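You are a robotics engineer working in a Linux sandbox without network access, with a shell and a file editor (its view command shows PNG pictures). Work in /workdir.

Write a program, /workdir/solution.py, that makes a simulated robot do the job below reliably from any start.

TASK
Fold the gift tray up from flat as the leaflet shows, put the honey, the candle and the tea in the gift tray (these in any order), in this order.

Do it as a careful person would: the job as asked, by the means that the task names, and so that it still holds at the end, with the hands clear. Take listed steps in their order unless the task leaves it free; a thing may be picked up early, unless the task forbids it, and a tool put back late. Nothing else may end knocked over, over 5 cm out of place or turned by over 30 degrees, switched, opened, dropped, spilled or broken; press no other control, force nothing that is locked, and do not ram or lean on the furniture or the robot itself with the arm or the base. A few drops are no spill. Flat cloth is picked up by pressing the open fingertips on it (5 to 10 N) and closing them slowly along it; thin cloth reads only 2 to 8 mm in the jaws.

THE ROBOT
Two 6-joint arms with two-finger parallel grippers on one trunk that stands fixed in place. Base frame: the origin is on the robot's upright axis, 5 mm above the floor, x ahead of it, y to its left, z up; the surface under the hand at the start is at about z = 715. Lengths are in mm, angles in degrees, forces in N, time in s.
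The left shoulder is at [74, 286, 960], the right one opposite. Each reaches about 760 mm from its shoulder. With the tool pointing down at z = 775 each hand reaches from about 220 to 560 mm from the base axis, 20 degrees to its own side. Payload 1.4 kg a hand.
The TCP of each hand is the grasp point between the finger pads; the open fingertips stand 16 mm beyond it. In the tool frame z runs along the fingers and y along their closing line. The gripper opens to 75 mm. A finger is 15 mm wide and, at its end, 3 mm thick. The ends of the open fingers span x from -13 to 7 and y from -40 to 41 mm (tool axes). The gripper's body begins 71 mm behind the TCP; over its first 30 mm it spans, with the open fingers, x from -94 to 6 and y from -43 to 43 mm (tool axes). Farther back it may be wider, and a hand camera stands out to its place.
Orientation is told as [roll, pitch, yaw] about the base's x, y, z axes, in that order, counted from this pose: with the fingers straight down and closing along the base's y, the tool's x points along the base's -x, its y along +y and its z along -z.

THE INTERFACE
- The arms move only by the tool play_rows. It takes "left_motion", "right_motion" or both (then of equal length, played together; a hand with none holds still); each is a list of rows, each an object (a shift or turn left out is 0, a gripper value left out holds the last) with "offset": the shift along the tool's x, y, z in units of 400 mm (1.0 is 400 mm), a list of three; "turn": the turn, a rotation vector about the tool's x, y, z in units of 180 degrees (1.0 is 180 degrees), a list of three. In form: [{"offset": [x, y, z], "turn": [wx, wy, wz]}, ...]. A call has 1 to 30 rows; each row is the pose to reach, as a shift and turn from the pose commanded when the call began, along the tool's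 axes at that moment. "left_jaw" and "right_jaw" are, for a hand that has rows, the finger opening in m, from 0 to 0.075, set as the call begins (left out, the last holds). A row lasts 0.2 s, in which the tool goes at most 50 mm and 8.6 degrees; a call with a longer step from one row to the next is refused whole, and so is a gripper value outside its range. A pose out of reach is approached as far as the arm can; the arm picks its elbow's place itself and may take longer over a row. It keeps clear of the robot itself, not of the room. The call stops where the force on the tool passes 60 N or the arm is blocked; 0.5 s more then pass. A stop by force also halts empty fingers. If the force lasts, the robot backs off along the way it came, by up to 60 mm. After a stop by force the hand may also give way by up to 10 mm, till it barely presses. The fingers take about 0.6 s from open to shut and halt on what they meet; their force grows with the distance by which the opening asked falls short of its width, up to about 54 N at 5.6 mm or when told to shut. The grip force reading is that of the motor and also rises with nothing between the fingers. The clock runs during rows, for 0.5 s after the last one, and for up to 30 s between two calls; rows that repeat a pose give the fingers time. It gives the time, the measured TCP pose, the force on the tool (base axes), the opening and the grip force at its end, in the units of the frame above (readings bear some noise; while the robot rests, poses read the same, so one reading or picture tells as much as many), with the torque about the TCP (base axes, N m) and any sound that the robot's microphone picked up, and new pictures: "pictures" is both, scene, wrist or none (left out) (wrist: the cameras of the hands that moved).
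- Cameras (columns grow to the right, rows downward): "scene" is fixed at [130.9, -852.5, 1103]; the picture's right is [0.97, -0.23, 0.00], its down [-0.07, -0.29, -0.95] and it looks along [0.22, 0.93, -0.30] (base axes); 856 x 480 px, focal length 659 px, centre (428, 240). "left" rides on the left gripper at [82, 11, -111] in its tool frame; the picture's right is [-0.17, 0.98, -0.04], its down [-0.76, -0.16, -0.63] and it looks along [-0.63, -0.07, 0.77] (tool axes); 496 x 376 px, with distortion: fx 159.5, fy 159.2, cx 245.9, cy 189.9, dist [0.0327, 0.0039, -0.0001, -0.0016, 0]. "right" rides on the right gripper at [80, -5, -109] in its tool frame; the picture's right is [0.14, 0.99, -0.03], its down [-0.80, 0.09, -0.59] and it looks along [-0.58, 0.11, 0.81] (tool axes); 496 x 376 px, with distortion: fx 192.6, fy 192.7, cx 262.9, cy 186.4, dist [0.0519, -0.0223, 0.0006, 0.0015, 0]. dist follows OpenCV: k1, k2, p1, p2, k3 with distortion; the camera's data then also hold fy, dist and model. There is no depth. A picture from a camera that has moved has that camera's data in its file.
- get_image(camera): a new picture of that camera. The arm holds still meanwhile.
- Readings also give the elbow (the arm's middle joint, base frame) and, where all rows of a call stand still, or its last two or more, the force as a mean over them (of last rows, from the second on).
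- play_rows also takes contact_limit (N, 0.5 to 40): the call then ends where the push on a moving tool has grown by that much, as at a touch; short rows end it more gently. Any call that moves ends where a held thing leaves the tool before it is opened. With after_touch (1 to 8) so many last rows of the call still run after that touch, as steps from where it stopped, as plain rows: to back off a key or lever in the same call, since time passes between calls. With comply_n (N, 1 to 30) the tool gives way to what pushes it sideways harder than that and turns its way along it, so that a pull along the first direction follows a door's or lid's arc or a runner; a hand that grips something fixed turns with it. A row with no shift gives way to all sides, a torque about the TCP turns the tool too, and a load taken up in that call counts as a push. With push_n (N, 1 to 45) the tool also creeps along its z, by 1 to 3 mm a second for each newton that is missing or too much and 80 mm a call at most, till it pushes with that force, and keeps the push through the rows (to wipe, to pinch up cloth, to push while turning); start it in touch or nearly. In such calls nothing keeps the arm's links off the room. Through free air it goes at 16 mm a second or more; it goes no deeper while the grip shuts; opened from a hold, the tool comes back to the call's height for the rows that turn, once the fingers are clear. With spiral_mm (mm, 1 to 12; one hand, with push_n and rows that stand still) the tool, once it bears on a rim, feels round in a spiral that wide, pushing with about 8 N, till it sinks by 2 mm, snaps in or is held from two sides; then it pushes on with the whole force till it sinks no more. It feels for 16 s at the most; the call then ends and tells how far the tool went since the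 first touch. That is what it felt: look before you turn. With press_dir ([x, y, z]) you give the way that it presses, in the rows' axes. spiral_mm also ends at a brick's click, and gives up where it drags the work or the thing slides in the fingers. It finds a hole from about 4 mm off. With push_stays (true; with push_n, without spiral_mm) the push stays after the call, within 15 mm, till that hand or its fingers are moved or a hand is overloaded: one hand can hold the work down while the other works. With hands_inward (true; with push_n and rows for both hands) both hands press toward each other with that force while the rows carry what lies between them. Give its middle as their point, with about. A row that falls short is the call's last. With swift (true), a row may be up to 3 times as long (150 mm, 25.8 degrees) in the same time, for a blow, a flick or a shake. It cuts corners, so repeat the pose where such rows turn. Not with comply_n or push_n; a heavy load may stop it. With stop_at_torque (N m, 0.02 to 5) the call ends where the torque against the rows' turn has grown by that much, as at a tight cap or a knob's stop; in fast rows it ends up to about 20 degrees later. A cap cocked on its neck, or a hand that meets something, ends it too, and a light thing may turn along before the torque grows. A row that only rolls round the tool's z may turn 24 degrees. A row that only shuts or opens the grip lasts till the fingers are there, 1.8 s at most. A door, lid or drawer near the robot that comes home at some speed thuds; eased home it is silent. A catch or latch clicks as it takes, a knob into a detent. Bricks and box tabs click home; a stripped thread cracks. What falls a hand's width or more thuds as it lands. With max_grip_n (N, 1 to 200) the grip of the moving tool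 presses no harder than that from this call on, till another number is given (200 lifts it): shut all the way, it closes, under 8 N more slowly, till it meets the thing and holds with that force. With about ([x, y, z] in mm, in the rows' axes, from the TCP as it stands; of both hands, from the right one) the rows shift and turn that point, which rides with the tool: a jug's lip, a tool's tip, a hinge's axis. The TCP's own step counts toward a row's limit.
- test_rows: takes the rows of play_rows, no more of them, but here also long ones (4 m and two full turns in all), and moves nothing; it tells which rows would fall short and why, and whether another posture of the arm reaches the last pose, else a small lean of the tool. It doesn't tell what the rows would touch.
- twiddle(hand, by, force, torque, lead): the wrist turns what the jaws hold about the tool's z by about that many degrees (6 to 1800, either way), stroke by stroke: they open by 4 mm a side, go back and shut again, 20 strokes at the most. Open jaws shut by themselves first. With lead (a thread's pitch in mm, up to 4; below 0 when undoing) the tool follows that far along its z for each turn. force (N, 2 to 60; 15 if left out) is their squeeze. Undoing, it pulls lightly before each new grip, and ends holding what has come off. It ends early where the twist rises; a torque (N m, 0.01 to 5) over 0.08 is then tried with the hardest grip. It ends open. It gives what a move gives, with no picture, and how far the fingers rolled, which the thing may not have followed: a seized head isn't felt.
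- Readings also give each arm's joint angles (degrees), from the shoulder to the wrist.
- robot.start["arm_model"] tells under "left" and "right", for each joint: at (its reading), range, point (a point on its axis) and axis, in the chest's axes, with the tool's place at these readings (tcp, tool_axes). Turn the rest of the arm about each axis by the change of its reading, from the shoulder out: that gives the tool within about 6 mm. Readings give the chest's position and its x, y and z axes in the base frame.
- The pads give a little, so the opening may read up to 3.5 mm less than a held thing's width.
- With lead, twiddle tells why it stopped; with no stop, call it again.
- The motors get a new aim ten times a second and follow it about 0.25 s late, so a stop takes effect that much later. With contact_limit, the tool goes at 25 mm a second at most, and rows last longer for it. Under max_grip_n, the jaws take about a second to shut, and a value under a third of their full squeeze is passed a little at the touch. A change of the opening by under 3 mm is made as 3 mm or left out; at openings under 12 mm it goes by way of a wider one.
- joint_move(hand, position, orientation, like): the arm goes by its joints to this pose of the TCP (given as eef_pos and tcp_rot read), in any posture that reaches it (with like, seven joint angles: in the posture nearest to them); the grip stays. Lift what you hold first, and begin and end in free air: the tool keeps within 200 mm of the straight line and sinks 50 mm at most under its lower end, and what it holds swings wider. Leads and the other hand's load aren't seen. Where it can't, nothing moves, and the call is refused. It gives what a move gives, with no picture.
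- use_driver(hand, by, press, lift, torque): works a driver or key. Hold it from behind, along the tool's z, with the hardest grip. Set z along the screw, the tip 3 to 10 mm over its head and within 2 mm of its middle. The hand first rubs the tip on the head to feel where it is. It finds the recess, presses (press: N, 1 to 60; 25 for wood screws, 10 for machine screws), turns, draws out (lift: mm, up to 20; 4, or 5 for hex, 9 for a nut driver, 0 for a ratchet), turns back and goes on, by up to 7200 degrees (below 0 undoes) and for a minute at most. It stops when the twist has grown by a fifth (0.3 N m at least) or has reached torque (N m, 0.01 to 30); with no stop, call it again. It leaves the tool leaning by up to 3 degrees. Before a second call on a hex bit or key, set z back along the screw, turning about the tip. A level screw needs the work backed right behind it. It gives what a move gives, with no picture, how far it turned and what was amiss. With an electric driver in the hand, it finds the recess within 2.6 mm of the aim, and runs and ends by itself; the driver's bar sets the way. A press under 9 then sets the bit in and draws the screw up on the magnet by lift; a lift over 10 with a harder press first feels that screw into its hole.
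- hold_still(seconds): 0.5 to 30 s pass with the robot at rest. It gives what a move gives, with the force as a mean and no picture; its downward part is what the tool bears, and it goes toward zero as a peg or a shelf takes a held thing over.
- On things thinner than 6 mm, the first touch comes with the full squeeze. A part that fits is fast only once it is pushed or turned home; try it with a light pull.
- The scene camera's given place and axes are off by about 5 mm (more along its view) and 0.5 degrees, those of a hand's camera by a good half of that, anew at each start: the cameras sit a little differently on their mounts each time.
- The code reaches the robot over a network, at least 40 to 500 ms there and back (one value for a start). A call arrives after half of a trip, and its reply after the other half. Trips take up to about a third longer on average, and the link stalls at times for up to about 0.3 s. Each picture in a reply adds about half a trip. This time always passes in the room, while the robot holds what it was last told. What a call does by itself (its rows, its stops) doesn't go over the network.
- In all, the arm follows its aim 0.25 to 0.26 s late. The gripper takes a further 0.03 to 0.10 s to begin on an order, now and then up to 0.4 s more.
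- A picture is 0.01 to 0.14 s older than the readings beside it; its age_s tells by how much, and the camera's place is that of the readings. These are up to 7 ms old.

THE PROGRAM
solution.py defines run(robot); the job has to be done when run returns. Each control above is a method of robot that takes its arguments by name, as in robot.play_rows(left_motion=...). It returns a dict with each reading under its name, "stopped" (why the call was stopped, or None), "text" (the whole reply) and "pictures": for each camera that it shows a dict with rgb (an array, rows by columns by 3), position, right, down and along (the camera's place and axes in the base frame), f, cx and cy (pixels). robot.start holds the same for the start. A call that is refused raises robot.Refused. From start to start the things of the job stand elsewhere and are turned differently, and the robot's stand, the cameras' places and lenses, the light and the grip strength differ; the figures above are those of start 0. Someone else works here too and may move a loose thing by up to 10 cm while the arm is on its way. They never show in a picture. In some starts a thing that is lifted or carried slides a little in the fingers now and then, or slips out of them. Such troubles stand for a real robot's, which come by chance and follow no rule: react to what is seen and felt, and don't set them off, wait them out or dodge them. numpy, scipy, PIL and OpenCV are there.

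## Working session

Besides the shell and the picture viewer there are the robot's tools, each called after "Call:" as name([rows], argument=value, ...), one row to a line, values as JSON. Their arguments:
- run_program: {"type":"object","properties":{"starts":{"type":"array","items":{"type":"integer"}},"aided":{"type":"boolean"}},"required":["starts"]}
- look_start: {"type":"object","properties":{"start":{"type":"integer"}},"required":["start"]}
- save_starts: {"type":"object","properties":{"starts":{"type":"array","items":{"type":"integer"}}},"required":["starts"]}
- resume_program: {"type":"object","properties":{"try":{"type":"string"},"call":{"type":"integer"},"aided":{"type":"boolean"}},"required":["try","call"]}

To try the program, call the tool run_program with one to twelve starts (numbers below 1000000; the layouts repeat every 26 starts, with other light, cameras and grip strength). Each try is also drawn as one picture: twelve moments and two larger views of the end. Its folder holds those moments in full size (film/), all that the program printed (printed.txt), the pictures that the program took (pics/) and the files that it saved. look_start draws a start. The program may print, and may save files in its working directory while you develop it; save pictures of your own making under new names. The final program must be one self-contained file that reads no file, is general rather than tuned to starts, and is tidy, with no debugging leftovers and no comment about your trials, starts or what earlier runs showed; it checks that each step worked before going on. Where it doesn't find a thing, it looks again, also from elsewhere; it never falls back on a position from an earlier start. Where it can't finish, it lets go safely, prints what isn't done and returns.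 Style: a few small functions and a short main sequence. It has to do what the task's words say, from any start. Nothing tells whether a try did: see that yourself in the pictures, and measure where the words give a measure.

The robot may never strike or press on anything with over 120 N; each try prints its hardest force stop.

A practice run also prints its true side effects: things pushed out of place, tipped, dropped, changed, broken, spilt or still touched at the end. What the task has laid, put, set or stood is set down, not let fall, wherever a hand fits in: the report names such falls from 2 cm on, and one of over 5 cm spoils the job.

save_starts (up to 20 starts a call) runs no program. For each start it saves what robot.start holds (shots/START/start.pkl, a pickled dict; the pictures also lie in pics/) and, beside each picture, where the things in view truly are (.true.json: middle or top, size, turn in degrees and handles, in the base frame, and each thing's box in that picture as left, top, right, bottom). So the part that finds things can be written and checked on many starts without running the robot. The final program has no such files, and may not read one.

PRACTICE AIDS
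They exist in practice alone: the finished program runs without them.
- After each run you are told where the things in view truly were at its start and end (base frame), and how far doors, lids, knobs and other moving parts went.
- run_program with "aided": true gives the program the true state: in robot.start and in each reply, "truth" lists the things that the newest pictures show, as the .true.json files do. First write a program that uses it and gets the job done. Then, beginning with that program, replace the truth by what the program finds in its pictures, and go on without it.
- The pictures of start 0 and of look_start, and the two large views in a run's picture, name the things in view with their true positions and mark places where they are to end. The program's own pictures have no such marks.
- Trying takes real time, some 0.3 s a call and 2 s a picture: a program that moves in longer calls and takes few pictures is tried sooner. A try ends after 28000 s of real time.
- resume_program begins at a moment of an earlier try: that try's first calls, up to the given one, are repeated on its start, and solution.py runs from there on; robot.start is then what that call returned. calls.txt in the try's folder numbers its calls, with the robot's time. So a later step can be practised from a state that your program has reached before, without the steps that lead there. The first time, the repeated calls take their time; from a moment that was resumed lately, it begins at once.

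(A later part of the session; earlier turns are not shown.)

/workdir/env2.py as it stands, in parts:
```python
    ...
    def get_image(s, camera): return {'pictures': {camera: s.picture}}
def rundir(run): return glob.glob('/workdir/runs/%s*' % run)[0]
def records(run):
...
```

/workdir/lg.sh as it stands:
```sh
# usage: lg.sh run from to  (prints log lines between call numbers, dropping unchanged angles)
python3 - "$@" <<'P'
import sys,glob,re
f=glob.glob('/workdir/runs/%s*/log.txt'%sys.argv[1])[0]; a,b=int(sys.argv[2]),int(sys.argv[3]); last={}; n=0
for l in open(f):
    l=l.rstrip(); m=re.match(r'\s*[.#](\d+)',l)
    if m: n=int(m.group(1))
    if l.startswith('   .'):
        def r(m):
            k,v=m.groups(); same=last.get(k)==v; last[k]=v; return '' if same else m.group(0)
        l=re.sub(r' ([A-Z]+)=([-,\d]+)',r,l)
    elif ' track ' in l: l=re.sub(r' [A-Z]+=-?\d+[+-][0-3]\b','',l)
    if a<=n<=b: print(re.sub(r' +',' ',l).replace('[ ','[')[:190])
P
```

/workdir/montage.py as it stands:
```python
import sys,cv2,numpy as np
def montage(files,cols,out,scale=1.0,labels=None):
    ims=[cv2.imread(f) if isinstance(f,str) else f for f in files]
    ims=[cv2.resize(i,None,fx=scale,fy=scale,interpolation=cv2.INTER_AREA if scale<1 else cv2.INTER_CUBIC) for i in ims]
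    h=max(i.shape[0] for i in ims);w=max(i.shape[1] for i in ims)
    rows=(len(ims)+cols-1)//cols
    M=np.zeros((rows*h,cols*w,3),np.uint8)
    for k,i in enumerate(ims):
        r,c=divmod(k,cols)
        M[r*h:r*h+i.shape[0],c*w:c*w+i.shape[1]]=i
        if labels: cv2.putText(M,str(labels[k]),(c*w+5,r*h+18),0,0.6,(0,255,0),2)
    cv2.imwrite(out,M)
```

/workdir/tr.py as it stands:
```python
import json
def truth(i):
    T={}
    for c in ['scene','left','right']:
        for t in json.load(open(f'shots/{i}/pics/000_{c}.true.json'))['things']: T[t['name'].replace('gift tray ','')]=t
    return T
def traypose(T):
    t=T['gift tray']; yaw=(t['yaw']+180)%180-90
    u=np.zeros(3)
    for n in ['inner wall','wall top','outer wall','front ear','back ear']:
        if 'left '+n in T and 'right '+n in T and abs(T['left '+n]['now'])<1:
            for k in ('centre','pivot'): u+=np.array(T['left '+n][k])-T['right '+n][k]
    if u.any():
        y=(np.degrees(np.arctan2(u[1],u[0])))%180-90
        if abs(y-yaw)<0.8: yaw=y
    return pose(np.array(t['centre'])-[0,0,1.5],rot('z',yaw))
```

Call:
run_program(starts=[0,1,2,3], aided=true)

```text
start 0: the program ran to its end; ended at 311 s after 119 calls; force stops 0; side effects: none; picture: runs/042_start0/film.png
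truly, at the start (base frame, mm): gift tray middle [276.0, -35.0, 717.0], turned -84.0 degrees; honey middle [377.0, 306.0, 744.0], turned 10.0 degrees; gift tray inside top [280.0, -34.0, 718.0], turned -84.0 degrees; candle middle [443.0, -270.0, 750.0], turned 9.0 degrees; tea middle [383.0, -327.0, 751.0], turned 41.0 degrees; gift tray right inner wall middle [295.0, -223.0, 717.0], turned to 0.0 degrees (shut 90.0, open 0.0); gift tray right wall top middle [292.0, -194.0, 717.0], turned to 0.0 degrees (shut 90.0, open 0.0); gift tray left outer wall middle [263.0, 95.0, 717.0], turned to 0.0 degrees (shut 90.0, open 0.0); gift tray left wall top middle [260.0, 124.0, 717.0], turned to 0.0 degrees (shut 90.0, open 0.0); gift tray right outer wall middle [289.0, -164.0, 717.0], turned to 0.0 degrees (shut 90.0, open 0.0); gift tray left inner wall middle [257.0, 154.0, 717.0], turned to 0.0 degrees (shut 90.0, open 0.0); gift tray left front ear middle [172.0, 85.0, 717.0], turned to 0.0 degrees (shut 90.0, open 0.0); gift tray left back ear middle [355.0, 103.0, 717.0], turned to 0.0 degrees (shut 90.0, open 0.0); gift tray right back ear middle [381.0, -154.0, 717.0], turned to 0.0 degrees (shut 90.0, open 0.0); gift tray right front ear middle [198.0, -173.0, 717.0], turned to 0.0 degrees (shut 90.0, open 0.0); gift tray front wall middle [184.0, -44.0, 717.0], turned to 0.0 degrees (shut 90.0, open 0.0)
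truly, at the end (base frame, mm): gift tray middle [178.0, 101.0, 717.0], turned -63.0 degrees; honey middle [377.0, 306.0, 744.0], turned 10.0 degrees; gift tray inside top [182.0, 103.0, 718.0], turned -63.0 degrees; candle middle [443.0, -270.0, 750.0], turned 9.0 degrees; tea middle [383.0, -327.0, 751.0], turned 41.0 degrees; gift tray left back ear middle [197.0, 257.0, 728.0], turned to 0.0 degrees (shut 90.0, open 0.0); gift tray back wall middle [258.0, 142.0, 729.0], turned to 27.6 degrees (shut 90.0, open 0.0); gift tray right inner wall middle [265.0, -67.0, 717.0], turned to -0.0 degrees (shut 90.0, open 0.0); leaflet middle [567.0, 114.0, 835.0], turned -77.0 degrees; gift tray right back ear middle [316.0, 27.0, 728.0], turned to 0.0 degrees (shut 90.0, open 0.0); gift tray right wall top middle [251.0, -41.0, 717.0], turned to -0.0 degrees (shut 90.0, open 0.0); gift tray right front ear middle [156.0, -56.0, 717.0], turned to 0.0 degrees (shut 90.0, open 0.0); gift tray right outer wall middle [238.0, -15.0, 717.0], turned to 0.0 degrees (shut 90.0, open 0.0); gift tray front wall middle [95.0, 58.0, 717.0], turned to 0.2 degrees (shut 90.0, open 0.0)
truly, parts that move: gift tray right inner wall turns from 90 (shut) to 0 (open) degrees: 0 at the start, 0 to 0 on the way, -0 at the end; gift tray right wall top turns from 90 (shut) to 0 (open) degrees: 0 at the start, 0 to 0 on the way, -0 at the end; gift tray left outer wall turns from 90 (shut) to 0 (open) degrees: 0 at the start, 0 to 0.2 on the way, 0 at the end; gift tray left wall top turns from 90 (shut) to 0 (open) degrees: 0 at the start, 0 to 0 on the way, 0 at the end; gift tray right outer wall turns from 90 (shut) to 0 (open) degrees: 0 at the start, 0 to 0.3 on the way, 0 at the end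; gift tray left inner wall turns from 90 (shut) to 0 (open) degrees: 0 at the start, 0 to 0 on the way, 0 at the end; gift tray left front ear turns from 90 (shut) to 0 (open) degrees: 0 at the start, 0 to 0 on the way, 0 at the end; gift tray left back ear turns from 90 (shut) to 0 (open) degrees: 0 at the start, 0 to 0 on the way, 0 at the end
Trying again to fold the back wall: the tray has moved
Trying again to fold the back wall: the left arm fell short of a pose
#118 BAD
Trying again to fold the back wall: the tray has moved
Trying again to fold the back wall: there is no room for the hands
Trying again to fold the back wall: there is no room for the hands
Not done: could not fold the back wall; the steps after it are left undone.
END calls 119 time 311.3 cpu 144

start 1: the program ran to its end; ended at 464 s after 191 calls; force stops 0; side effects: none; picture: runs/042_start1/film.png
truly, at the start (base frame, mm): gift tray middle [331.0, 6.0, 728.0], turned -126.0 degrees; honey middle [536.0, 274.0, 757.0], turned 123.0 degrees; gift tray inside top [334.0, 3.0, 729.0], turned -126.0 degrees; candle middle [203.0, -351.0, 762.0], turned 82.0 degrees; tea middle [441.0, -353.0, 762.0], turned 138.0 degrees; gift tray right back ear middle [328.0, -153.0, 728.0], turned to 0.0 degrees (shut 90.0, open 0.0); gift tray front wall middle [256.0, 61.0, 728.0], turned to 0.0 degrees (shut 90.0, open 0.0); gift tray right front ear middle [180.0, -44.0, 728.0], turned to 0.0 degrees (shut 90.0, open 0.0); gift tray right outer wall middle [254.0, -99.0, 728.0], turned to 0.0 degrees (shut 90.0, open 0.0); gift tray left front ear middle [333.0, 164.0, 728.0], turned to 0.0 degrees (shut 90.0, open 0.0); gift tray left outer wall middle [408.0, 110.0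, 728.0], turned to 0.0 degrees (shut 90.0, open 0.0); gift tray back wall middle [406.0, -50.0, 728.0], turned to 0.0 degrees (shut 90.0, open 0.0); gift tray right wall top middle [236.0, -123.0, 728.0], turned to 0.0 degrees (shut 90.0, open 0.0); gift tray right inner wall middle [219.0, -147.0, 728.0], turned to 0.0 degrees (shut 90.0, open 0.0); gift tray left wall top middle [425.0, 134.0, 728.0], turned to 0.0 degrees (shut 90.0, open 0.0); gift tray left back ear middle [481.0, 56.0, 728.0], turned to 0.0 degrees (shut 90.0, open 0.0)
truly, at the end (base frame, mm): gift tray middle [206.0, 4.0, 728.0], turned -85.0 degrees; honey middle [536.0, 274.0, 757.0], turned 123.0 degrees; gift tray inside top [210.0, 4.0, 729.0], turned -85.0 degrees; candle middle [203.0, -360.0, 762.0], turned 84.0 degrees; tea middle [441.0, -353.0, 762.0], turned 138.0 degrees; gift tray left back ear middle [274.0, 139.0, 750.0], turned to 0.1 degrees (shut 90.0, open 0.0); gift tray left inner wall middle [191.0, 193.0, 728.0], turned to -0.0 degrees (shut 90.0, open 0.0); gift tray right inner wall middle [221.0, -185.0, 728.0], turned to 0.0 degrees (shut 90.0, open 0.0); gift tray left wall top middle [193.0, 163.0, 728.0], turned to 0.0 degrees (shut 90.0, open 0.0); gift tray right wall top middle [219.0, -155.0, 728.0], turned to 0.0 degrees (shut 90.0, open 0.0); gift tray right back ear middle [295.0, -119.0, 750.0], turned to 0.3 degrees (shut 90.0, open 0.0); gift tray left outer wall middle [196.0, 134.0, 728.0], turned to -0.0 degrees (shut 90.0, open 0.0); gift tray right outer wall middle [217.0, -126.0, 728.0], turned to -0.0 degrees (shut 90.0, open 0.0); gift tray right front ear middle [147.0, -131.0, 753.0], turned to 0.3 degrees (shut 90.0, open 0.0); gift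 tray back wall middle [285.0, 10.0, 751.0], turned to 61.9 degrees (shut 90.0, open 0.0); gift tray front wall middle [136.0, -2.0, 754.0], turned to 81.2 degrees (shut 90.0, open 0.0)
truly, parts that move: gift tray right back ear turns from 90 (shut) to 0 (open) degrees: 0 at the start, 0 to 0.3 on the way, 0.3 at the end; gift tray front wall turns from 90 (shut) to 0 (open) degrees: 0 at the start, 0 to 140.5 on the way, 81.2 at the end; gift tray right front ear turns from 90 (shut) to 0 (open) degrees: 0 at the start, -12.3 to 0.3 on the way, 0.3 at the end; gift tray right outer wall turns from 90 (shut) to 0 (open) degrees: 0 at the start, 0 to 0.8 on the way, -0 at the end; gift tray left front ear turns from 90 (shut) to 0 (open) degrees: 0 at the start, -12.3 to 0.3 on the way, 0.3 at the end; gift tray left outer wall turns from 90 (shut) to 0 (open) degrees: 0 at the start, 0 to 0.9 on the way, -0 at the end; gift tray back wall turns from 90 (shut) to 0 (open) degrees: 0 at the start, 0 to 119.9 on the way, 61.9 at the end; gift tray right wall top turns from 90 (shut) to 0 (open) degrees: 0 at the start, 0 to 0 on the way, 0 at the end
Trying again to fold the back wall: the tray has moved
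Trying again to fold the back wall: there is no room for the hands
Trying again to fold the back wall: there is no room for the hands
Trying again to fold the back wall: there is no room for the hands
Trying again to fold the back wall: there is no room for the hands
Trying again to fold the back wall: there is no room for the hands
Not done: could not fold the back wall; the steps after it are left undone.
END calls 191 time 463.5 cpu 234

start 2: the program ran to its end; ended at 1186 s after 625 calls; force stops 0; side effects: none; picture: runs/042_start2/film.png
truly, at the start (base frame, mm): gift tray middle [343.0, -14.0, 728.0], turned -92.0 degrees; honey middle [445.0, 285.0, 755.0], turned 118.0 degrees; gift tray inside top [347.0, -14.0, 729.0], turned -92.0 degrees; candle middle [506.0, -313.0, 760.0], turned -24.0 degrees; tea middle [322.0, -303.0, 766.0], turned -93.0 degrees; gift tray front wall middle [250.0, -11.0, 728.0], turned to 0.0 degrees (shut 90.0, open 0.0); gift tray left front ear middle [255.0, 118.0, 728.0], turned to 0.0 degrees (shut 90.0, open 0.0); gift tray left outer wall middle [347.0, 116.0, 728.0], turned to 0.0 degrees (shut 90.0, open 0.0); gift tray left wall top middle [347.0, 146.0, 728.0], turned to 0.0 degrees (shut 90.0, open 0.0); gift tray left inner wall middle [348.0, 175.0, 728.0], turned to 0.0 degrees (shut 90.0, open 0.0); gift tray right inner wall middle [338.0, -203.0, 728.0], turned to 0.0 degrees (shut 90.0, open 0.0); gift tray right wall top middle [339.0, -174.0, 728.0], turned to 0.0 degrees (shut 90.0, open 0.0); gift tray back wall middle [436.0, -17.0, 728.0], turned to 0.0 degrees (shut 90.0, open 0.0); gift tray left back ear middle [438.0, 113.0, 728.0], turned to 0.0 degrees (shut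 90.0, open 0.0); gift tray right outer wall middle [339.0, -144.0, 728.0], turned to 0.0 degrees (shut 90.0, open 0.0); gift tray right front ear middle [248.0, -141.0, 728.0], turned to 0.0 degrees (shut 90.0, open 0.0)
truly, at the end (base frame, mm): gift tray middle [375.0, -9.0, 728.0], turned -90.0 degrees; honey middle [445.0, 285.0, 755.0], turned 118.0 degrees; gift tray inside top [379.0, -9.0, 729.0], turned -90.0 degrees; candle middle [506.0, -313.0, 760.0], turned -24.0 degrees; tea middle [322.0, -303.0, 766.0], turned -93.0 degrees; gift tray right inner wall middle [375.0, -162.0, 767.0], turned to 1.2 degrees (shut 90.0, open 0.0); gift tray right wall top middle [375.0, -165.0, 738.0], turned to 88.4 degrees (shut 90.0, open 0.0); gift tray left wall top middle [374.0, 91.0, 781.0], turned to 85.9 degrees (shut 90.0, open 0.0); gift tray right front ear middle [338.0, -113.0, 753.0], turned to 83.5 degrees (shut 90.0, open 0.0); gift tray right outer wall middle [375.0, -139.0, 731.0], turned to 7.0 degrees (shut 90.0, open 0.0); gift tray left front ear middle [337.0, 91.0, 753.0], turned to 89.6 degrees (shut 90.0, open 0.0); gift tray left outer wall middle [374.0, 94.0, 754.0], turned to 89.5 degrees (shut 90.0, open 0.0); gift tray left inner wall middle [374.0, 87.0, 755.0], turned to 93.3 degrees (shut 90.0, open 0.0); gift tray right back ear middle [413.0, -116.0, 754.0], turned to 76.5 degrees (shut 90.0, open 0.0); gift tray front wall middle [308.0, -10.0, 754.0], turned to 89.8 degrees (shut 90.0, open 0.0); gift tray back wall middle [441.0, -9.0, 754.0], turned to 89.1 degrees (shut 90.0, open 0.0)
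truly, parts that move: gift tray front wall turns from 90 (shut) to 0 (open) degrees: 0 at the start, 0 to 146.4 on the way, 89.8 at the end; gift tray left front ear turns from 90 (shut) to 0 (open) degrees: 0 at the start, -27.9 to 152.4 on the way, 89.6 at the end; gift tray left outer wall turns from 90 (shut) to 0 (open) degrees: 0 at the start, 0 to 90.6 on the way, 89.5 at the end; gift tray left wall top turns from 90 (shut) to 0 (open) degrees: 0 at the start, 0 to 99.1 on the way, 85.9 at the end; gift tray left inner wall turns from 90 (shut) to 0 (open) degrees: 0 at the start, -1.4 to 111.1 on the way, 93.3 at the end; gift tray right inner wall turns from 90 (shut) to 0 (open) degrees: 0 at the start, -0.5 to 14.7 on the way, 1.2 at the end; gift tray right wall top turns from 90 (shut) to 0 (open) degrees: 0 at the start, 0 to 149.1 on the way, 88.4 at the end; gift tray back wall turns from 90 (shut) to 0 (open) degrees: 0 at the start, 0 to 153.2 on the way, 89.1 at the end
#431 BAD
Not done: could not close the right end; the steps after it are left undone.
END calls 625 time 1185.4 cpu 88

start 3: the program ran to its end; ended at 1238 s after 637 calls; force stops 0; side effects: none; picture: runs/042_start3/film.png
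truly, at the start (base frame, mm): gift tray middle [402.0, 82.0, 723.0], turned -91.0 degrees; honey middle [306.0, 379.0, 752.0], turned 153.0 degrees; gift tray inside top [406.0, 81.0, 724.0], turned -91.0 degrees; candle middle [257.0, -237.0, 755.0], turned 4.0 degrees; tea middle [458.0, -184.0, 761.0], turned -30.0 degrees; gift tray right front ear middle [309.0, -47.0, 723.0], turned to 0.0 degrees (shut 90.0, open 0.0); gift tray left front ear middle [312.0, 212.0, 723.0], turned to 0.0 degrees (shut 90.0, open 0.0); gift tray left outer wall middle [404.0, 212.0, 723.0], turned to 0.0 degrees (shut 90.0, open 0.0); gift tray right wall top middle [400.0, -78.0, 723.0], turned to 0.0 degrees (shut 90.0, open 0.0); gift tray right inner wall middle [400.0, -108.0, 723.0], turned to 0.0 degrees (shut 90.0, open 0.0); gift tray left wall top middle [405.0, 241.0, 723.0], turned to 0.0 degrees (shut 90.0, open 0.0); gift tray right outer wall middle [401.0, -48.0, 723.0], turned to 0.0 degrees (shut 90.0, open 0.0); gift tray front wall middle [309.0, 83.0, 723.0], turned to 0.0 degrees (shut 90.0, open 0.0); gift tray left inner wall middle [405.0, 271.0, 723.0], turned to 0.0 degrees (shut 90.0, open 0.0); gift tray left back ear middle [496.0, 210.0, 723.0], turned to 0.0 degrees (shut 90.0, open 0.0); gift tray back wall middle [495.0, 80.0, 723.0], turned to 0.0 degrees (shut 90.0, open 0.0)
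truly, at the end (base frame, mm): gift tray middle [383.0, 29.0, 723.0], turned -92.0 degrees; honey middle [356.0, 88.0, 755.0], turned 133.0 degrees; gift tray inside top [387.0, 29.0, 724.0], turned -92.0 degrees; candle middle [362.0, -15.0, 758.0], turned 3.0 degrees; tea middle [410.0, 37.0, 764.0], turned 103.0 degrees; gift tray left wall top middle [386.0, 130.0, 776.0], turned to 85.6 degrees (shut 90.0, open 0.0); gift tray left front ear middle [349.0, 131.0, 748.0], turned to 89.6 degrees (shut 90.0, open 0.0); gift tray left outer wall middle [386.0, 133.0, 749.0], turned to 89.5 degrees (shut 90.0, open 0.0); gift tray left inner wall middle [386.0, 126.0, 750.0], turned to 93.6 degrees (shut 90.0, open 0.0); gift tray right wall top middle [380.0, -71.0, 776.0], turned to 85.7 degrees (shut 90.0, open 0.0); gift tray right front ear middle [343.0, -70.0, 748.0], turned to 89.6 degrees (shut 90.0, open 0.0); gift tray right outer wall middle [380.0, -74.0, 749.0], turned to 89.5 degrees (shut 90.0, open 0.0); gift tray right inner wall middle [380.0, -67.0, 750.0], turned to 93.5 degrees (shut 90.0, open 0.0); gift tray front wall middle [316.0, 31.0, 749.0], turned to 89.6 degrees (shut 90.0, open 0.0); gift tray back wall middle [450.0, 27.0, 749.0], turned to 89.4 degrees (shut 90.0, open 0.0)
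truly, parts that move: gift tray right front ear turns from 90 (shut) to 0 (open) degrees: 0 at the start, -50.8 to 149.3 on the way, 89.6 at the end; gift tray left front ear turns from 90 (shut) to 0 (open) degrees: 0 at the start, -50.8 to 156.2 on the way, 89.6 at the end; gift tray left outer wall turns from 90 (shut) to 0 (open) degrees: 0 at the start, 0 to 90.5 on the way, 89.5 at the end; gift tray right wall top turns from 90 (shut) to 0 (open) degrees: 0 at the start, -0.4 to 99.8 on the way, 85.7 at the end; gift tray right inner wall turns from 90 (shut) to 0 (open) degrees: 0 at the start, -1.1 to 119.7 on the way, 93.5 at the end; gift tray left wall top turns from 90 (shut) to 0 (open) degrees: 0 at the start, 0 to 99.4 on the way, 85.6 at the end; gift tray right outer wall turns from 90 (shut) to 0 (open) degrees: 0 at the start, 0 to 90.5 on the way, 89.5 at the end; gift tray front wall turns from 90 (shut) to 0 (open) degrees: 0 at the start, 0 to 152.4 on the way, 89.6 at the end
#57 BAD
Trying again to fold the back wall: stopped in row 2 (left hand): the held thing left the tool; the commanded pose is now the measured one
Trying again to fold the back wall: the tray has moved
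Trying again to fold the front wall: stopped in row 2 (left hand): the held thing left the tool; the commanded pose is now the measured one
#188 BAD
Done: the tray is folded and the honey, the candle and the tea stand in it.
END calls 637 time 1237.5 cpu 94
```

```bash
cd /workdir; sed -i "s#glob.glob('/workdir/runs/%s\*/log.txt'%sys.argv\[1\])\[0\]#sorted(glob.glob('/workdir/runs/%s*/log.txt'%sys.argv[1].replace('.','_start')))[0]#" lg.sh; sed -i "s#glob.glob('/workdir/runs/%s\*' % run)\[0\]#sorted(glob.glob('/workdir/runs/%s*' % run.replace('.','_start')))[0]#" env2.py; sh lg.sh 042.0 39 118 | grep -v 'STEP\|^cal' | cut -c1-110
```

```text
#39 survey (276,-35,6) d[-0.5 3.6 5.5] 0.3 tilt0 1
 honey (377,306,10) d[-4.2 -2.1 2.3] size[0. 0. 2.6] r-0.4 yaw0 tilt0
 candle (443,-270,9) d[4.7 -0.7 -2.1] size[0. 0. -5.2] r1.6 yaw0 tilt0
 tea (383,-327,41) d[7.7 -4.8 -0.1] size[1.7 1. -1.1] r0.0 yaw-23 tilt0
#39 t79 PLAN 1.0 l wall_stroke ['back wall', 0, 90, 0, 40]
 .40 r [-22 -313 208] err [-2 0 -1] F [4 -2 0] w 0.0 g 36.9 (276,-35,6)
 .41 l [89 -4 79] err [1 -4 -2] F [-3 5 0] w 75.0 g 0.0 (276,-35,6)
#42 track (276,-35,6) d[-0.5 0.7 1. ] 0.3 tilt0
 .43 l [87 -3 78] err [-1 -3 -4] F [3 -6 -1] w 75.0 g 0.1 (276,-35,6)
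 .44 l [85 0 6] err [-3 0 -3] F [0 1 2] w 75.0 g 0.0 (276,-35,6)
 .45 l [87 3 6] err [-1 3 -2] F [-3 4 2] w 75.0 g 0.1 (276,-35,6)
 .46 l [89 1 7] err [1 1 -1] F [-2 3 1] w 75.0 g 0.0 (276,-35,6)
 .47 l [88 -1 8] err [0 -1 0] F [3 -3 -2] w 75.0 g 0.0 (276,-35,6)
 .48 l [88 -2 -1] err [0 -2 0] F [0 0 2] w 75.0 g 0.2 (276,-35,6)
 .49 l [88 -4 0] err [0 -4 1] F [0 -1 36] w 75.0 g 0.1 (276,-34,6)
 .50 l [87 -4 5] err [3 -4 6] F [4 -5 29] w 70.0 g 15.7 (276,-32,6)
 .51 l [87 0 0] err [2 0 1] F [0 -4 34] w 70.0 g 16.2 (276,-32,6)
#52 TEXT left hand out of reach, approached as far as the arm can: row 11 (row 11: the arm would meet the robo
 .52 l [20 38 3] err [0 0 0] F [-4 -1 45] w 61.7 g 10.8 (211,-2,4) BW=32
Trying again to fold the back wall: the left arm fell short of a pose
 .53 l [25 37 6] err [5 -1 3] F [-2 0 45] w 72.2 g 0.0 (211,-1,4) BW=10
 .54 l [8 66 17] err [-12 28 -93] F [1 -2 -3] w 73.8 g 0.1 (205,11,8)
#55 t125 PLAN 1.0 l wall_stroke ['back wall', 0, 90, 0, 40]
 .56 l [87 1 79] err [-1 1 -2] F [-3 3 -1] w 73.8 g 0.0 (205,11,8)
#57 track (205,11,8) d[-2.8 1.1 -0.5] 0.8 tilt0 BW=10-10
Trying again to fold the back wall: the tray has moved
#57 t129 PLAN 0.1 l wall_stroke ['back wall', 70, 90, 0, 32]
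 .58 l [86 -70 78] err [-2 0 -4] F [3 -4 -1] w 73.8 g 0.1 (205,11,8)
#59 track (205,11,8) d[0.2 -1.5 1.6] 0.2 tilt0 BW=10-10
 .60 l [86 -71 81] err [-2 -1 0] F [-2 4 0] w 73.8 g 0.0 (205,11,8)
 .61 l [84 -69 6] err [-3 1 -2] F [0 1 2] w 73.8 g 0.0 (205,11,8)
 .62 l [90 -73 9] err [2 -3 1] F [-1 1 -1] w 73.8 g 0.1 (205,11,8)
 .63 l [88 -72 8] err [0 -2 0] F [2 -4 -1] w 73.8 g 0.0 (205,11,8)
 .64 l [89 -69 7] err [1 1 -1] F [2 -4 -2] w 73.8 g 0.0 (205,11,8)
 .65 l [87 -65 -1] err [-1 5 -1] F [-1 1 2] w 73.8 g 0.0 (205,11,8)
 .66 l [85 -68 -1] err [-3 2 0] F [-1 -3 37] w 73.4 g 0.2 (205,11,8)
 .67 l [84 -70 4] err [0 0 4] F [3 -5 30] w 70.4 g 16.8 (206,12,8)
 .68 l [86 -66 0] err [1 4 1] F [0 -1 31] w 70.4 g 16.4 (206,12,8)
#69 TEXT left hand out of reach, approached as far as the arm can: row 7 (row 7: the arm would meet the robot'
 .69 l [73 -59 1] err [0 0 0] F [6 -2 31] w 66.5 g 9.6 (204,14,8) BW=39
Trying again to fold the back wall: the left arm fell short of a pose
 .70 l [76 -60 3] err [3 0 2] F [7 -3 31] w 73.4 g 0.1 (204,14,8) BW=14
 .71 l [42 -13 33] err [-31 47 -77] F [0 0 -2] w 75.0 g 0.0 (204,20,10)
#72 t161 PLAN 0.3 l wall_stroke ['back wall', 70, 90, 0, 32]
 .73 l [88 -67 80] err [0 3 -1] F [-3 4 1] w 75.0 g 0.2 (204,20,10)
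#74 track (204,20,10) d[0.2 0.3 0.9] 0.5 tilt0 BW=14-15
#74 BAD
 .75 l [94 -68 79] err [1 2 -2] F [1 -4 0] w 75.0 g 0.0 (204,20,10)
 .76 l [82 -71 8] err [-2 -1 0] F [2 -4 -1] w 75.0 g 0.1 (204,20,10)
 .77 l [84 -69 7] err [0 1 -1] F [1 -3 -1] w 75.0 g 0.1 (204,20,10)
 .78 l [83 -69 7] err [-1 1 -2] F [2 -4 -2] w 75.0 g 0.0 (204,20,10)
 .79 l [84 -68 8] err [1 2 0] F [0 0 -2] w 75.0 g 0.1 (204,20,10)
 .80 l [84 -69 0] err [0 1 0] F [0 0 1] w 75.0 g 0.3 (204,20,10)
 .81 l [83 -71 0] err [-1 -1 1] F [0 -4 37] w 74.6 g 0.0 (204,20,10)
 .82 l [82 -71 2] err [-1 -1 3] F [2 -5 29] w 73.4 g 9.6 (205,21,10)
#83 TEXT left hand out of reach, approached as far as the arm can: row 7 (row 7: the arm would meet the robot'
 .83 l [70 -63 4] err [0 0 0] F [5 -5 32] w 67.7 g 11.6 (203,22,10) BW=48
Trying again to fold the back wall: the left arm fell short of a pose
 .84 l [72 -63 5] err [2 0 2] F [5 -1 33] w 73.4 g 0.1 (203,22,10) BW=19
#85 TEXT left hand out of reach, approached as far as the arm can: row 6 (row 6: the arm would meet the robot'
 .85 l [60 -46 11] err [0 0 0] F [4 -4 3] w 74.6 g 0.0 (202,31,12)
#86 t182 PLAN 0.2 l wall_stroke ['back wall', 70, 90, -10, 32]
 .87 l [94 -69 79] err [0 1 -3] F [0 0 -2] w 75.0 g 0.0 (202,36,13)
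#88 track (202,36,13) d[1.8 -0.7 0.5] 0.5 tilt0
 .89 l [94 -68 78] err [1 2 -5] F [1 -4 -1] w 75.0 g 0.1 (202,36,13)
 .90 l [84 -72 13] err [2 -2 4] F [2 -2 0] w 75.0 g 0.0 (202,36,13)
 .91 l [80 -67 7] err [-2 3 -3] F [1 0 1] w 75.0 g 0.0 (202,36,13)
 .92 l [80 -68 8] err [-2 2 -2] F [-2 4 1] w 75.0 g 0.1 (202,36,13)
 .93 l [83 -69 9] err [0 1 0] F [-2 3 1] w 75.0 g 0.1 (202,36,13)
 .94 l [82 -68 -1] err [-1 2 -1] F [0 0 4] w 75.0 g 0.1 (202,36,13)
 .95 l [81 -70 0] err [-1 0 0] F [1 -2 40] w 74.6 g 0.1 (202,37,13)
 .96 l [80 -70 1] err [-1 0 0] F [0 -3 33] w 70.7 g 14.1 (205,37,13)
#97 TEXT left hand out of reach, approached as far as the arm can: row 8 (row 8: the arm would meet the robot'
 .97 l [66 -62 4] err [0 0 0] F [2 -1 36] w 63.9 g 12.9 (201,38,13) BW=54
Trying again to fold the back wall: the left arm fell short of a pose
 .98 l [70 -62 6] err [4 0 2] F [4 0 36] w 73.4 g 0.0 (201,38,13) BW=23
#99 TEXT left hand out of reach, approached as far as the arm can: row 6 (row 6: the arm would meet the robot'
 .99 l [55 -31 10] err [0 0 0] F [2 -2 2] w 74.6 g 0.0 (197,58,21)
#100 t212 PLAN 0.3 r wall_stroke ['back wall', 70, 90, 20, 32]
 .101 l [155 276 207] err [-1 -1 -1] F [-1 0 -1] w 0.0 g 36.8 (199,64,23)
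 .102 r [90 -71 80] err [-2 -1 -3] F [-1 -1 2] w 75.0 g 0.1 (199,64,23)
#103 track (199,64,23) d[-1.5 0.8 -0.5] 1.0 tilt0
Trying again to fold the back wall: the tray has moved
#103 t225 PLAN 0.2 l wall_stroke ['back wall', 70, 90, 20, 32]
 .104 r [-84 -414 208] err [-2 1 -1] F [0 1 -2] w 0.0 g 36.0 (199,64,23)
 .105 l [92 -70 83] err [0 0 0] F [-1 5 0] w 74.8 g 0.1 (199,64,23)
#106 track (199,64,23) d[-2. 2.5 1.3] -0.1 tilt0 FW=0-6
 .107 l [90 -64 82] err [-2 6 -2] F [0 -6 -1] w 74.8 g 0.0 (199,64,23)
 .108 l [78 -69 12] err [-3 0 2] F [0 -3 -2] w 74.8 g 0.1 (197,64,23)
 .109 l [81 -70 11] err [0 0 0] F [-1 3 1] w 74.8 g 0.0 (197,64,23)
 .110 l [81 -70 2] err [0 0 1] F [-2 5 2] w 74.8 g 0.1 (198,63,23)
 .111 l [79 -71 2] err [-2 -1 0] F [1 -8 30] w 74.8 g 0.0 (198,63,23)
 .112 l [77 -58 6] err [-3 12 4] F [1 -6 25] w 72.2 g 10.0 (190,78,21)
#113 TEXT left hand out of reach, approached as far as the arm can: row 7 (row 7: the arm would meet the robot
 .113 l [63 -40 11] err [0 0 0] F [6 -6 27] w 62.4 g 10.5 (183,89,23) BW=61
Trying again to fold the back wall: the left arm fell short of a pose
 .114 l [69 -36 15] err [6 4 3] F [7 -5 27] w 72.4 g 0.0 (181,93,25) BW=27
 .115 l [43 -27 36] err [-19 13 -74] F [1 -5 -2] w 74.1 g 0.0 (178,101,27)
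#116 t263 PLAN 0.2 l wall_stroke ['back wall', 70, 90, 20, 32]
 .117 l [90 -70 83] err [-1 0 0] F [-2 5 1] w 74.1 g 0.2 (178,101,27)
#118 track (178,101,27) d[-1.1 0.5 2.6] -1.3 tilt0 FW=0-15 RO=0-6
#118 BAD
Trying again to fold the back wall: the tray has moved
#118 t275 PLAN -0.3 l wall_stroke ['back wall', 35, 90, 20, 32]
Trying again to fold the back wall: there is no room for the hands
#118 t275 PLAN -0.3 l wall_stroke ['back wall', 35, 90, 20, 32]
Trying again to fold the back wall: there is no room for the hands
Not done: could not fold the back wall; the steps after it are left undone.
```

```bash
cd /workdir && grep -m1 'would meet' runs/042_start0/log.txt; sh lg.sh 042.1 39 191 | grep -v 'STEP\|^cal\|F \[-\?[0-9] -\?[0-9] -\?[0-9]\] w \(7\|0\|4\|3\|5\)\|no room' | cut -c1-110
```

```text
#52 TEXT left hand out of reach, approached as far as the arm can: row 11 (row 11: the arm would meet the robot's body; short by 14.0 mm and 2.0 degrees)
#39 survey (331,6,-36) d[-2.4 11.7 5.2] 1.8 tilt0 1
 honey (536,274,123) d[-323.3 -633.6 2. ] size[0. 0. 3.1] r1.1 yaw0 tilt0
 candle (203,-351,82) d[321.5 629.9 -3.4] size[0. 0. -6.8] r-0.3 yaw0 tilt0
 tea (441,-353,138) d[12.2 4.2 1.7] size[-3.7 -2.9 2.4] r0.0 yaw7 tilt0
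#39 t83 PLAN 1.0 r wall_stroke ['front wall', 35, 90, 0, 40]
#41 track (331,6,-36) d[1.3 2.6 1.1] 2.1 tilt0
 .48 r [-89 33 5] err [-1 -2 6] F [0 4 38] w 74.2 g 0.1 (331,5,-36)
 .49 r [-88 33 5] err [-4 -2 6] F [-3 2 33] w 67.5 g 1.2 (327,8,-36)
 .50 r [-88 33 5] err [-3 -2 6] F [-1 1 34] w 67.2 g 14.6 (327,8,-36)
 .51 r [-63 -10 23] err [13 -45 2] F [0 5 35] w 49.0 g 17.0 (325,-47,-40) FW=39
 .52 r [-84 -2 4] err [4 -37 3] F [0 -6 17] w 75.0 g 0.5 (306,-56,-44) FW=14
#56 track (320,-34,-43) d[4. 2.7 0.7] 2.1 tilt0 FW=14-8 LFE=0+41
#56 BAD
#56 t126 PLAN 1.0 r wall_stroke ['front wall', 70, 90, 0, 40]
#58 track (320,-34,-43) d[1.1 4.2 2.5] 2.3 tilt0
 .64 r [-84 68 4] err [0 -2 4] F [1 1 37] w 75.0 g 0.1 (320,-34,-43)
 .65 r [-83 68 4] err [-1 -2 4] F [0 0 34] w 68.3 g 15.5 (317,-32,-43)
 .66 r [-59 54 23] err [12 -16 2] F [-3 3 35] w 55.2 g 8.8 (326,-54,-43) FW=65
 .67 r [-72 55 3] err [12 -15 2] F [3 -1 16] w 74.8 g 0.2 (325,-58,-43) FW=32
#71 track (325,-57,-43) d[4.4 3.7 0.6] 2.0 tilt0 LFE=0+12
#71 t160 PLAN 1.0 r wall_stroke ['front wall', 35, 90, 0, 40]
#73 track (325,-57,-43) d[3.1 4.8 0.2] 2.7 tilt0 FW=32-5 LFE=0+8
 .80 r [-80 35 4] err [-1 0 5] F [2 2 34] w 74.8 g 0.0 (325,-57,-43)
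 .81 r [-76 34 5] err [1 -1 5] F [-1 3 33] w 59.6 g 6.6 (321,-54,-43) FW=43
 .82 r [-47 2 14] err [15 -33 -4] F [0 3 29] w 12.9 g 4.7 (305,-87,-43) FW=135 LFE=-3 RFE=-3
 .83 r [-74 -5 4] err [5 -40 3] F [2 -5 15] w 74.8 g 0.0 (305,-97,-44) FW=72 LFE=-1 RFE=-1
#87 track (311,-88,-45) d[6.5 4.4 -0.5] 2.7 tilt0
#87 t195 PLAN 1.0 r wall_stroke ['front wall', 35, 90, 0, 34]
#89 track (311,-88,-45) d[4.1 5.2 -0.2] 3.2 tilt0
 .96 r [-54 39 4] err [0 4 5] F [-1 2 37] w 74.8 g 0.1 (311,-88,-45)
 .97 r [-43 37 11] err [1 2 8] F [-2 2 29] w 54.6 g 0.1 (309,-92,-44) FW=86
 .98 r [-19 29 19] err [21 -6 2] F [-2 3 33] w 53.5 g 0.1 (321,-111,-44) FW=106
 .99 r [-12 22 16] err [22 -13 3] F [-3 4 32] w 42.6 g 0.1 (318,-118,-44) FW=119
 .100 r [-6 16 13] err [24 -19 3] F [-2 4 34] w 31.9 g 1.3 (316,-125,-45) FW=138 LFE=-8 RFE=-8
 .101 r [-5 6 11] err [20 -29 4] F [-2 4 33] w 20.7 g 5.2 (315,-139,-46) FW=140 LFE=-12 RFE=-12
 .102 r [-5 5 11] err [20 -30 4] F [-1 5 33] w 20.7 g 6.1 (315,-139,-46)
 .103 r [-16 -5 18] err [17 -40 6] F [4 3 31] w 38.9 g 0.1 (303,-147,-47) FW=106
 .104 r [-33 -13 19] err [11 -48 6] F [3 4 31] w 59.1 g 0.0 (293,-149,-46) FW=82
 .105 r [-41 -18 5] err [10 -52 4] F [3 2 34] w 69.7 g 0.0 (293,-149,-46)
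#109 track (305,-128,-47) d[10.3 3.3 -1.1] 2.2 tilt0 FW=82-6
#109 BAD
#109 t240 PLAN 1.0 r grip_stroke ['front wall', 82.6, 0, 90, 0]
#111 track (305,-128,-47) d[4.4 5.1 0.3] 1.9 tilt0
 .117 r [-69 0 39] err [2 0 1] F [1 1 0] w 2.5 g 19.8 (305,-129,-47)
 .118 r [-68 69 40] err [4 1 2] F [1 -2 1] w 2.5 g 19.8 (379,-33,-2) FW=81
#124 track (379,-33,-2) d[6.5 3.1 -1.8] 1.9 tilt0 FW=81-5
#124 t276 PLAN 1.0 r wall_stroke ['back wall', 70, -90, 0, 40]
#126 track (379,-33,-2) d[-3.1 2.9 -0.4] 2.9 tilt0 FW=81-4
 .133 r [89 -70 6] err [1 0 7] F [-4 0 38] w 74.2 g 0.0 (379,-33,-2)
 .134 r [88 -68 9] err [4 2 10] F [4 0 29] w 69.7 g 13.6 (376,-34,-1)
 .135 r [88 -70 6] err [2 0 6] F [-1 1 35] w 67.2 g 9.3 (376,-35,-1)
 .136 r [75 -48 16] err [-1 22 -6] F [-3 -2 28] w 15.4 g 0.0 (381,-13,0) BW=12
 .137 r [92 -58 6] err [5 12 5] F [0 1 18] w 74.8 g 0.1 (367,-25,1)
#141 track (357,-34,1) d[2.9 2.3 -1.7] 2.3 tilt0 BW=12+49 LBE=0+60 RBE=0-5
#141 BAD
#141 t318 PLAN 1.0 r wall_stroke ['back wall', 35, -90, 0, 40]
#143 track (357,-34,1) d[-1.1 1.5 2. ] 2.4 tilt0 RBE=0+5
 .149 r [83 -37 4] err [-1 -2 5] F [-3 0 38] w 74.8 g 0.0 (349,-33,0)
 .150 r [84 -35 6] err [2 0 7] F [2 0 29] w 68.3 g 10.5 (352,-33,0)
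 .151 r [74 -21 25] err [4 14 4] F [-3 -3 33] w 48.7 g 12.3 (338,-21,1) BW=55
 .152 r [86 -29 3] err [2 6 3] F [0 0 17] w 74.5 g 0.1 (329,-31,1) BW=22
#156 track (325,-37,2) d[5.3 -0.6 0.9] 1.8 tilt0 BW=22+15 LBE=0-4 RBE=0+49
#156 BAD
#156 t353 PLAN 1.0 r wall_stroke ['back wall', 0, -90, 0, 40]
#158 track (325,-37,2) d[0.9 1.4 1.1] 2.2 tilt0
 .165 r [81 0 5] err [0 0 5] F [-4 -1 36] w 74.5 g 0.0 (319,-38,2)
 .166 r [82 2 8] err [3 2 9] F [3 3 29] w 67.2 g 15.6 (323,-38,2)
 .167 r [61 12 18] err [-5 12 -1] F [-4 -3 34] w 28.6 g 0.1 (306,-27,2) BW=99
 .168 r [84 7 4] err [3 7 3] F [1 1 18] w 75.0 g 0.2 (303,-36,3) BW=54
#172 track (300,-41,3) d[5.1 -2. 0.1] 2.1 tilt0
#172 t389 PLAN 1.0 l wall_stroke ['back wall', 0, 90, 0, 34]
#175 track (300,-41,3) d[2. -0.4 1.2] 1.7 tilt0
 .182 l [61 -4 2] err [-1 -4 2] F [5 -5 36] w 75.0 g 0.3 (300,-41,3)
 .183 l [28 13 5] err [-21 13 2] F [4 -3 31] w 46.2 g 1.1 (277,-25,3) BW=83
 .184 l [12 16 12] err [-33 16 -2] F [-1 0 41] w 45.1 g 0.2 (264,-22,3) BW=108
#185 TEXT left hand out of reach, approached as far as the arm can: row 1 (row 1: the arm would meet the robot
 .185 l [4 22 -2] err [0 0 0] F [-2 2 41] w 37.0 g 0.0 (266,-22,2) BW=119
Trying again to fold the back wall: the left arm fell short of a pose
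 .186 l [8 22 0] err [4 0 3] F [1 2 40] w 47.6 g 0.0 (266,-22,2) BW=106
#188 t423 PLAN 1.0 l wall_stroke ['back wall', 0, 90, 0, 34]
#190 track (206,4,5) d[0. -2.9 0.8] 2.0 tilt0
Trying again to fold the back wall: the tray has moved
#190 t428 PLAN -0.6 l wall_stroke ['back wall', 70, 90, 10, 28]
#190 t428 PLAN -0.6 l wall_stroke ['back wall', 70, 90, 10, 28]
#190 t428 PLAN -0.6 l wall_stroke ['back wall', 70, 90, 10, 28]
#190 t428 PLAN -0.6 l wall_stroke ['back wall', 70, 90, 10, 28]
#190 t428 PLAN -0.6 l wall_stroke ['back wall', 70, 90, 10, 28]
Not done: could not fold the back wall; the steps after it are left undone.
END calls 191 time 463.5 cpu 234
```

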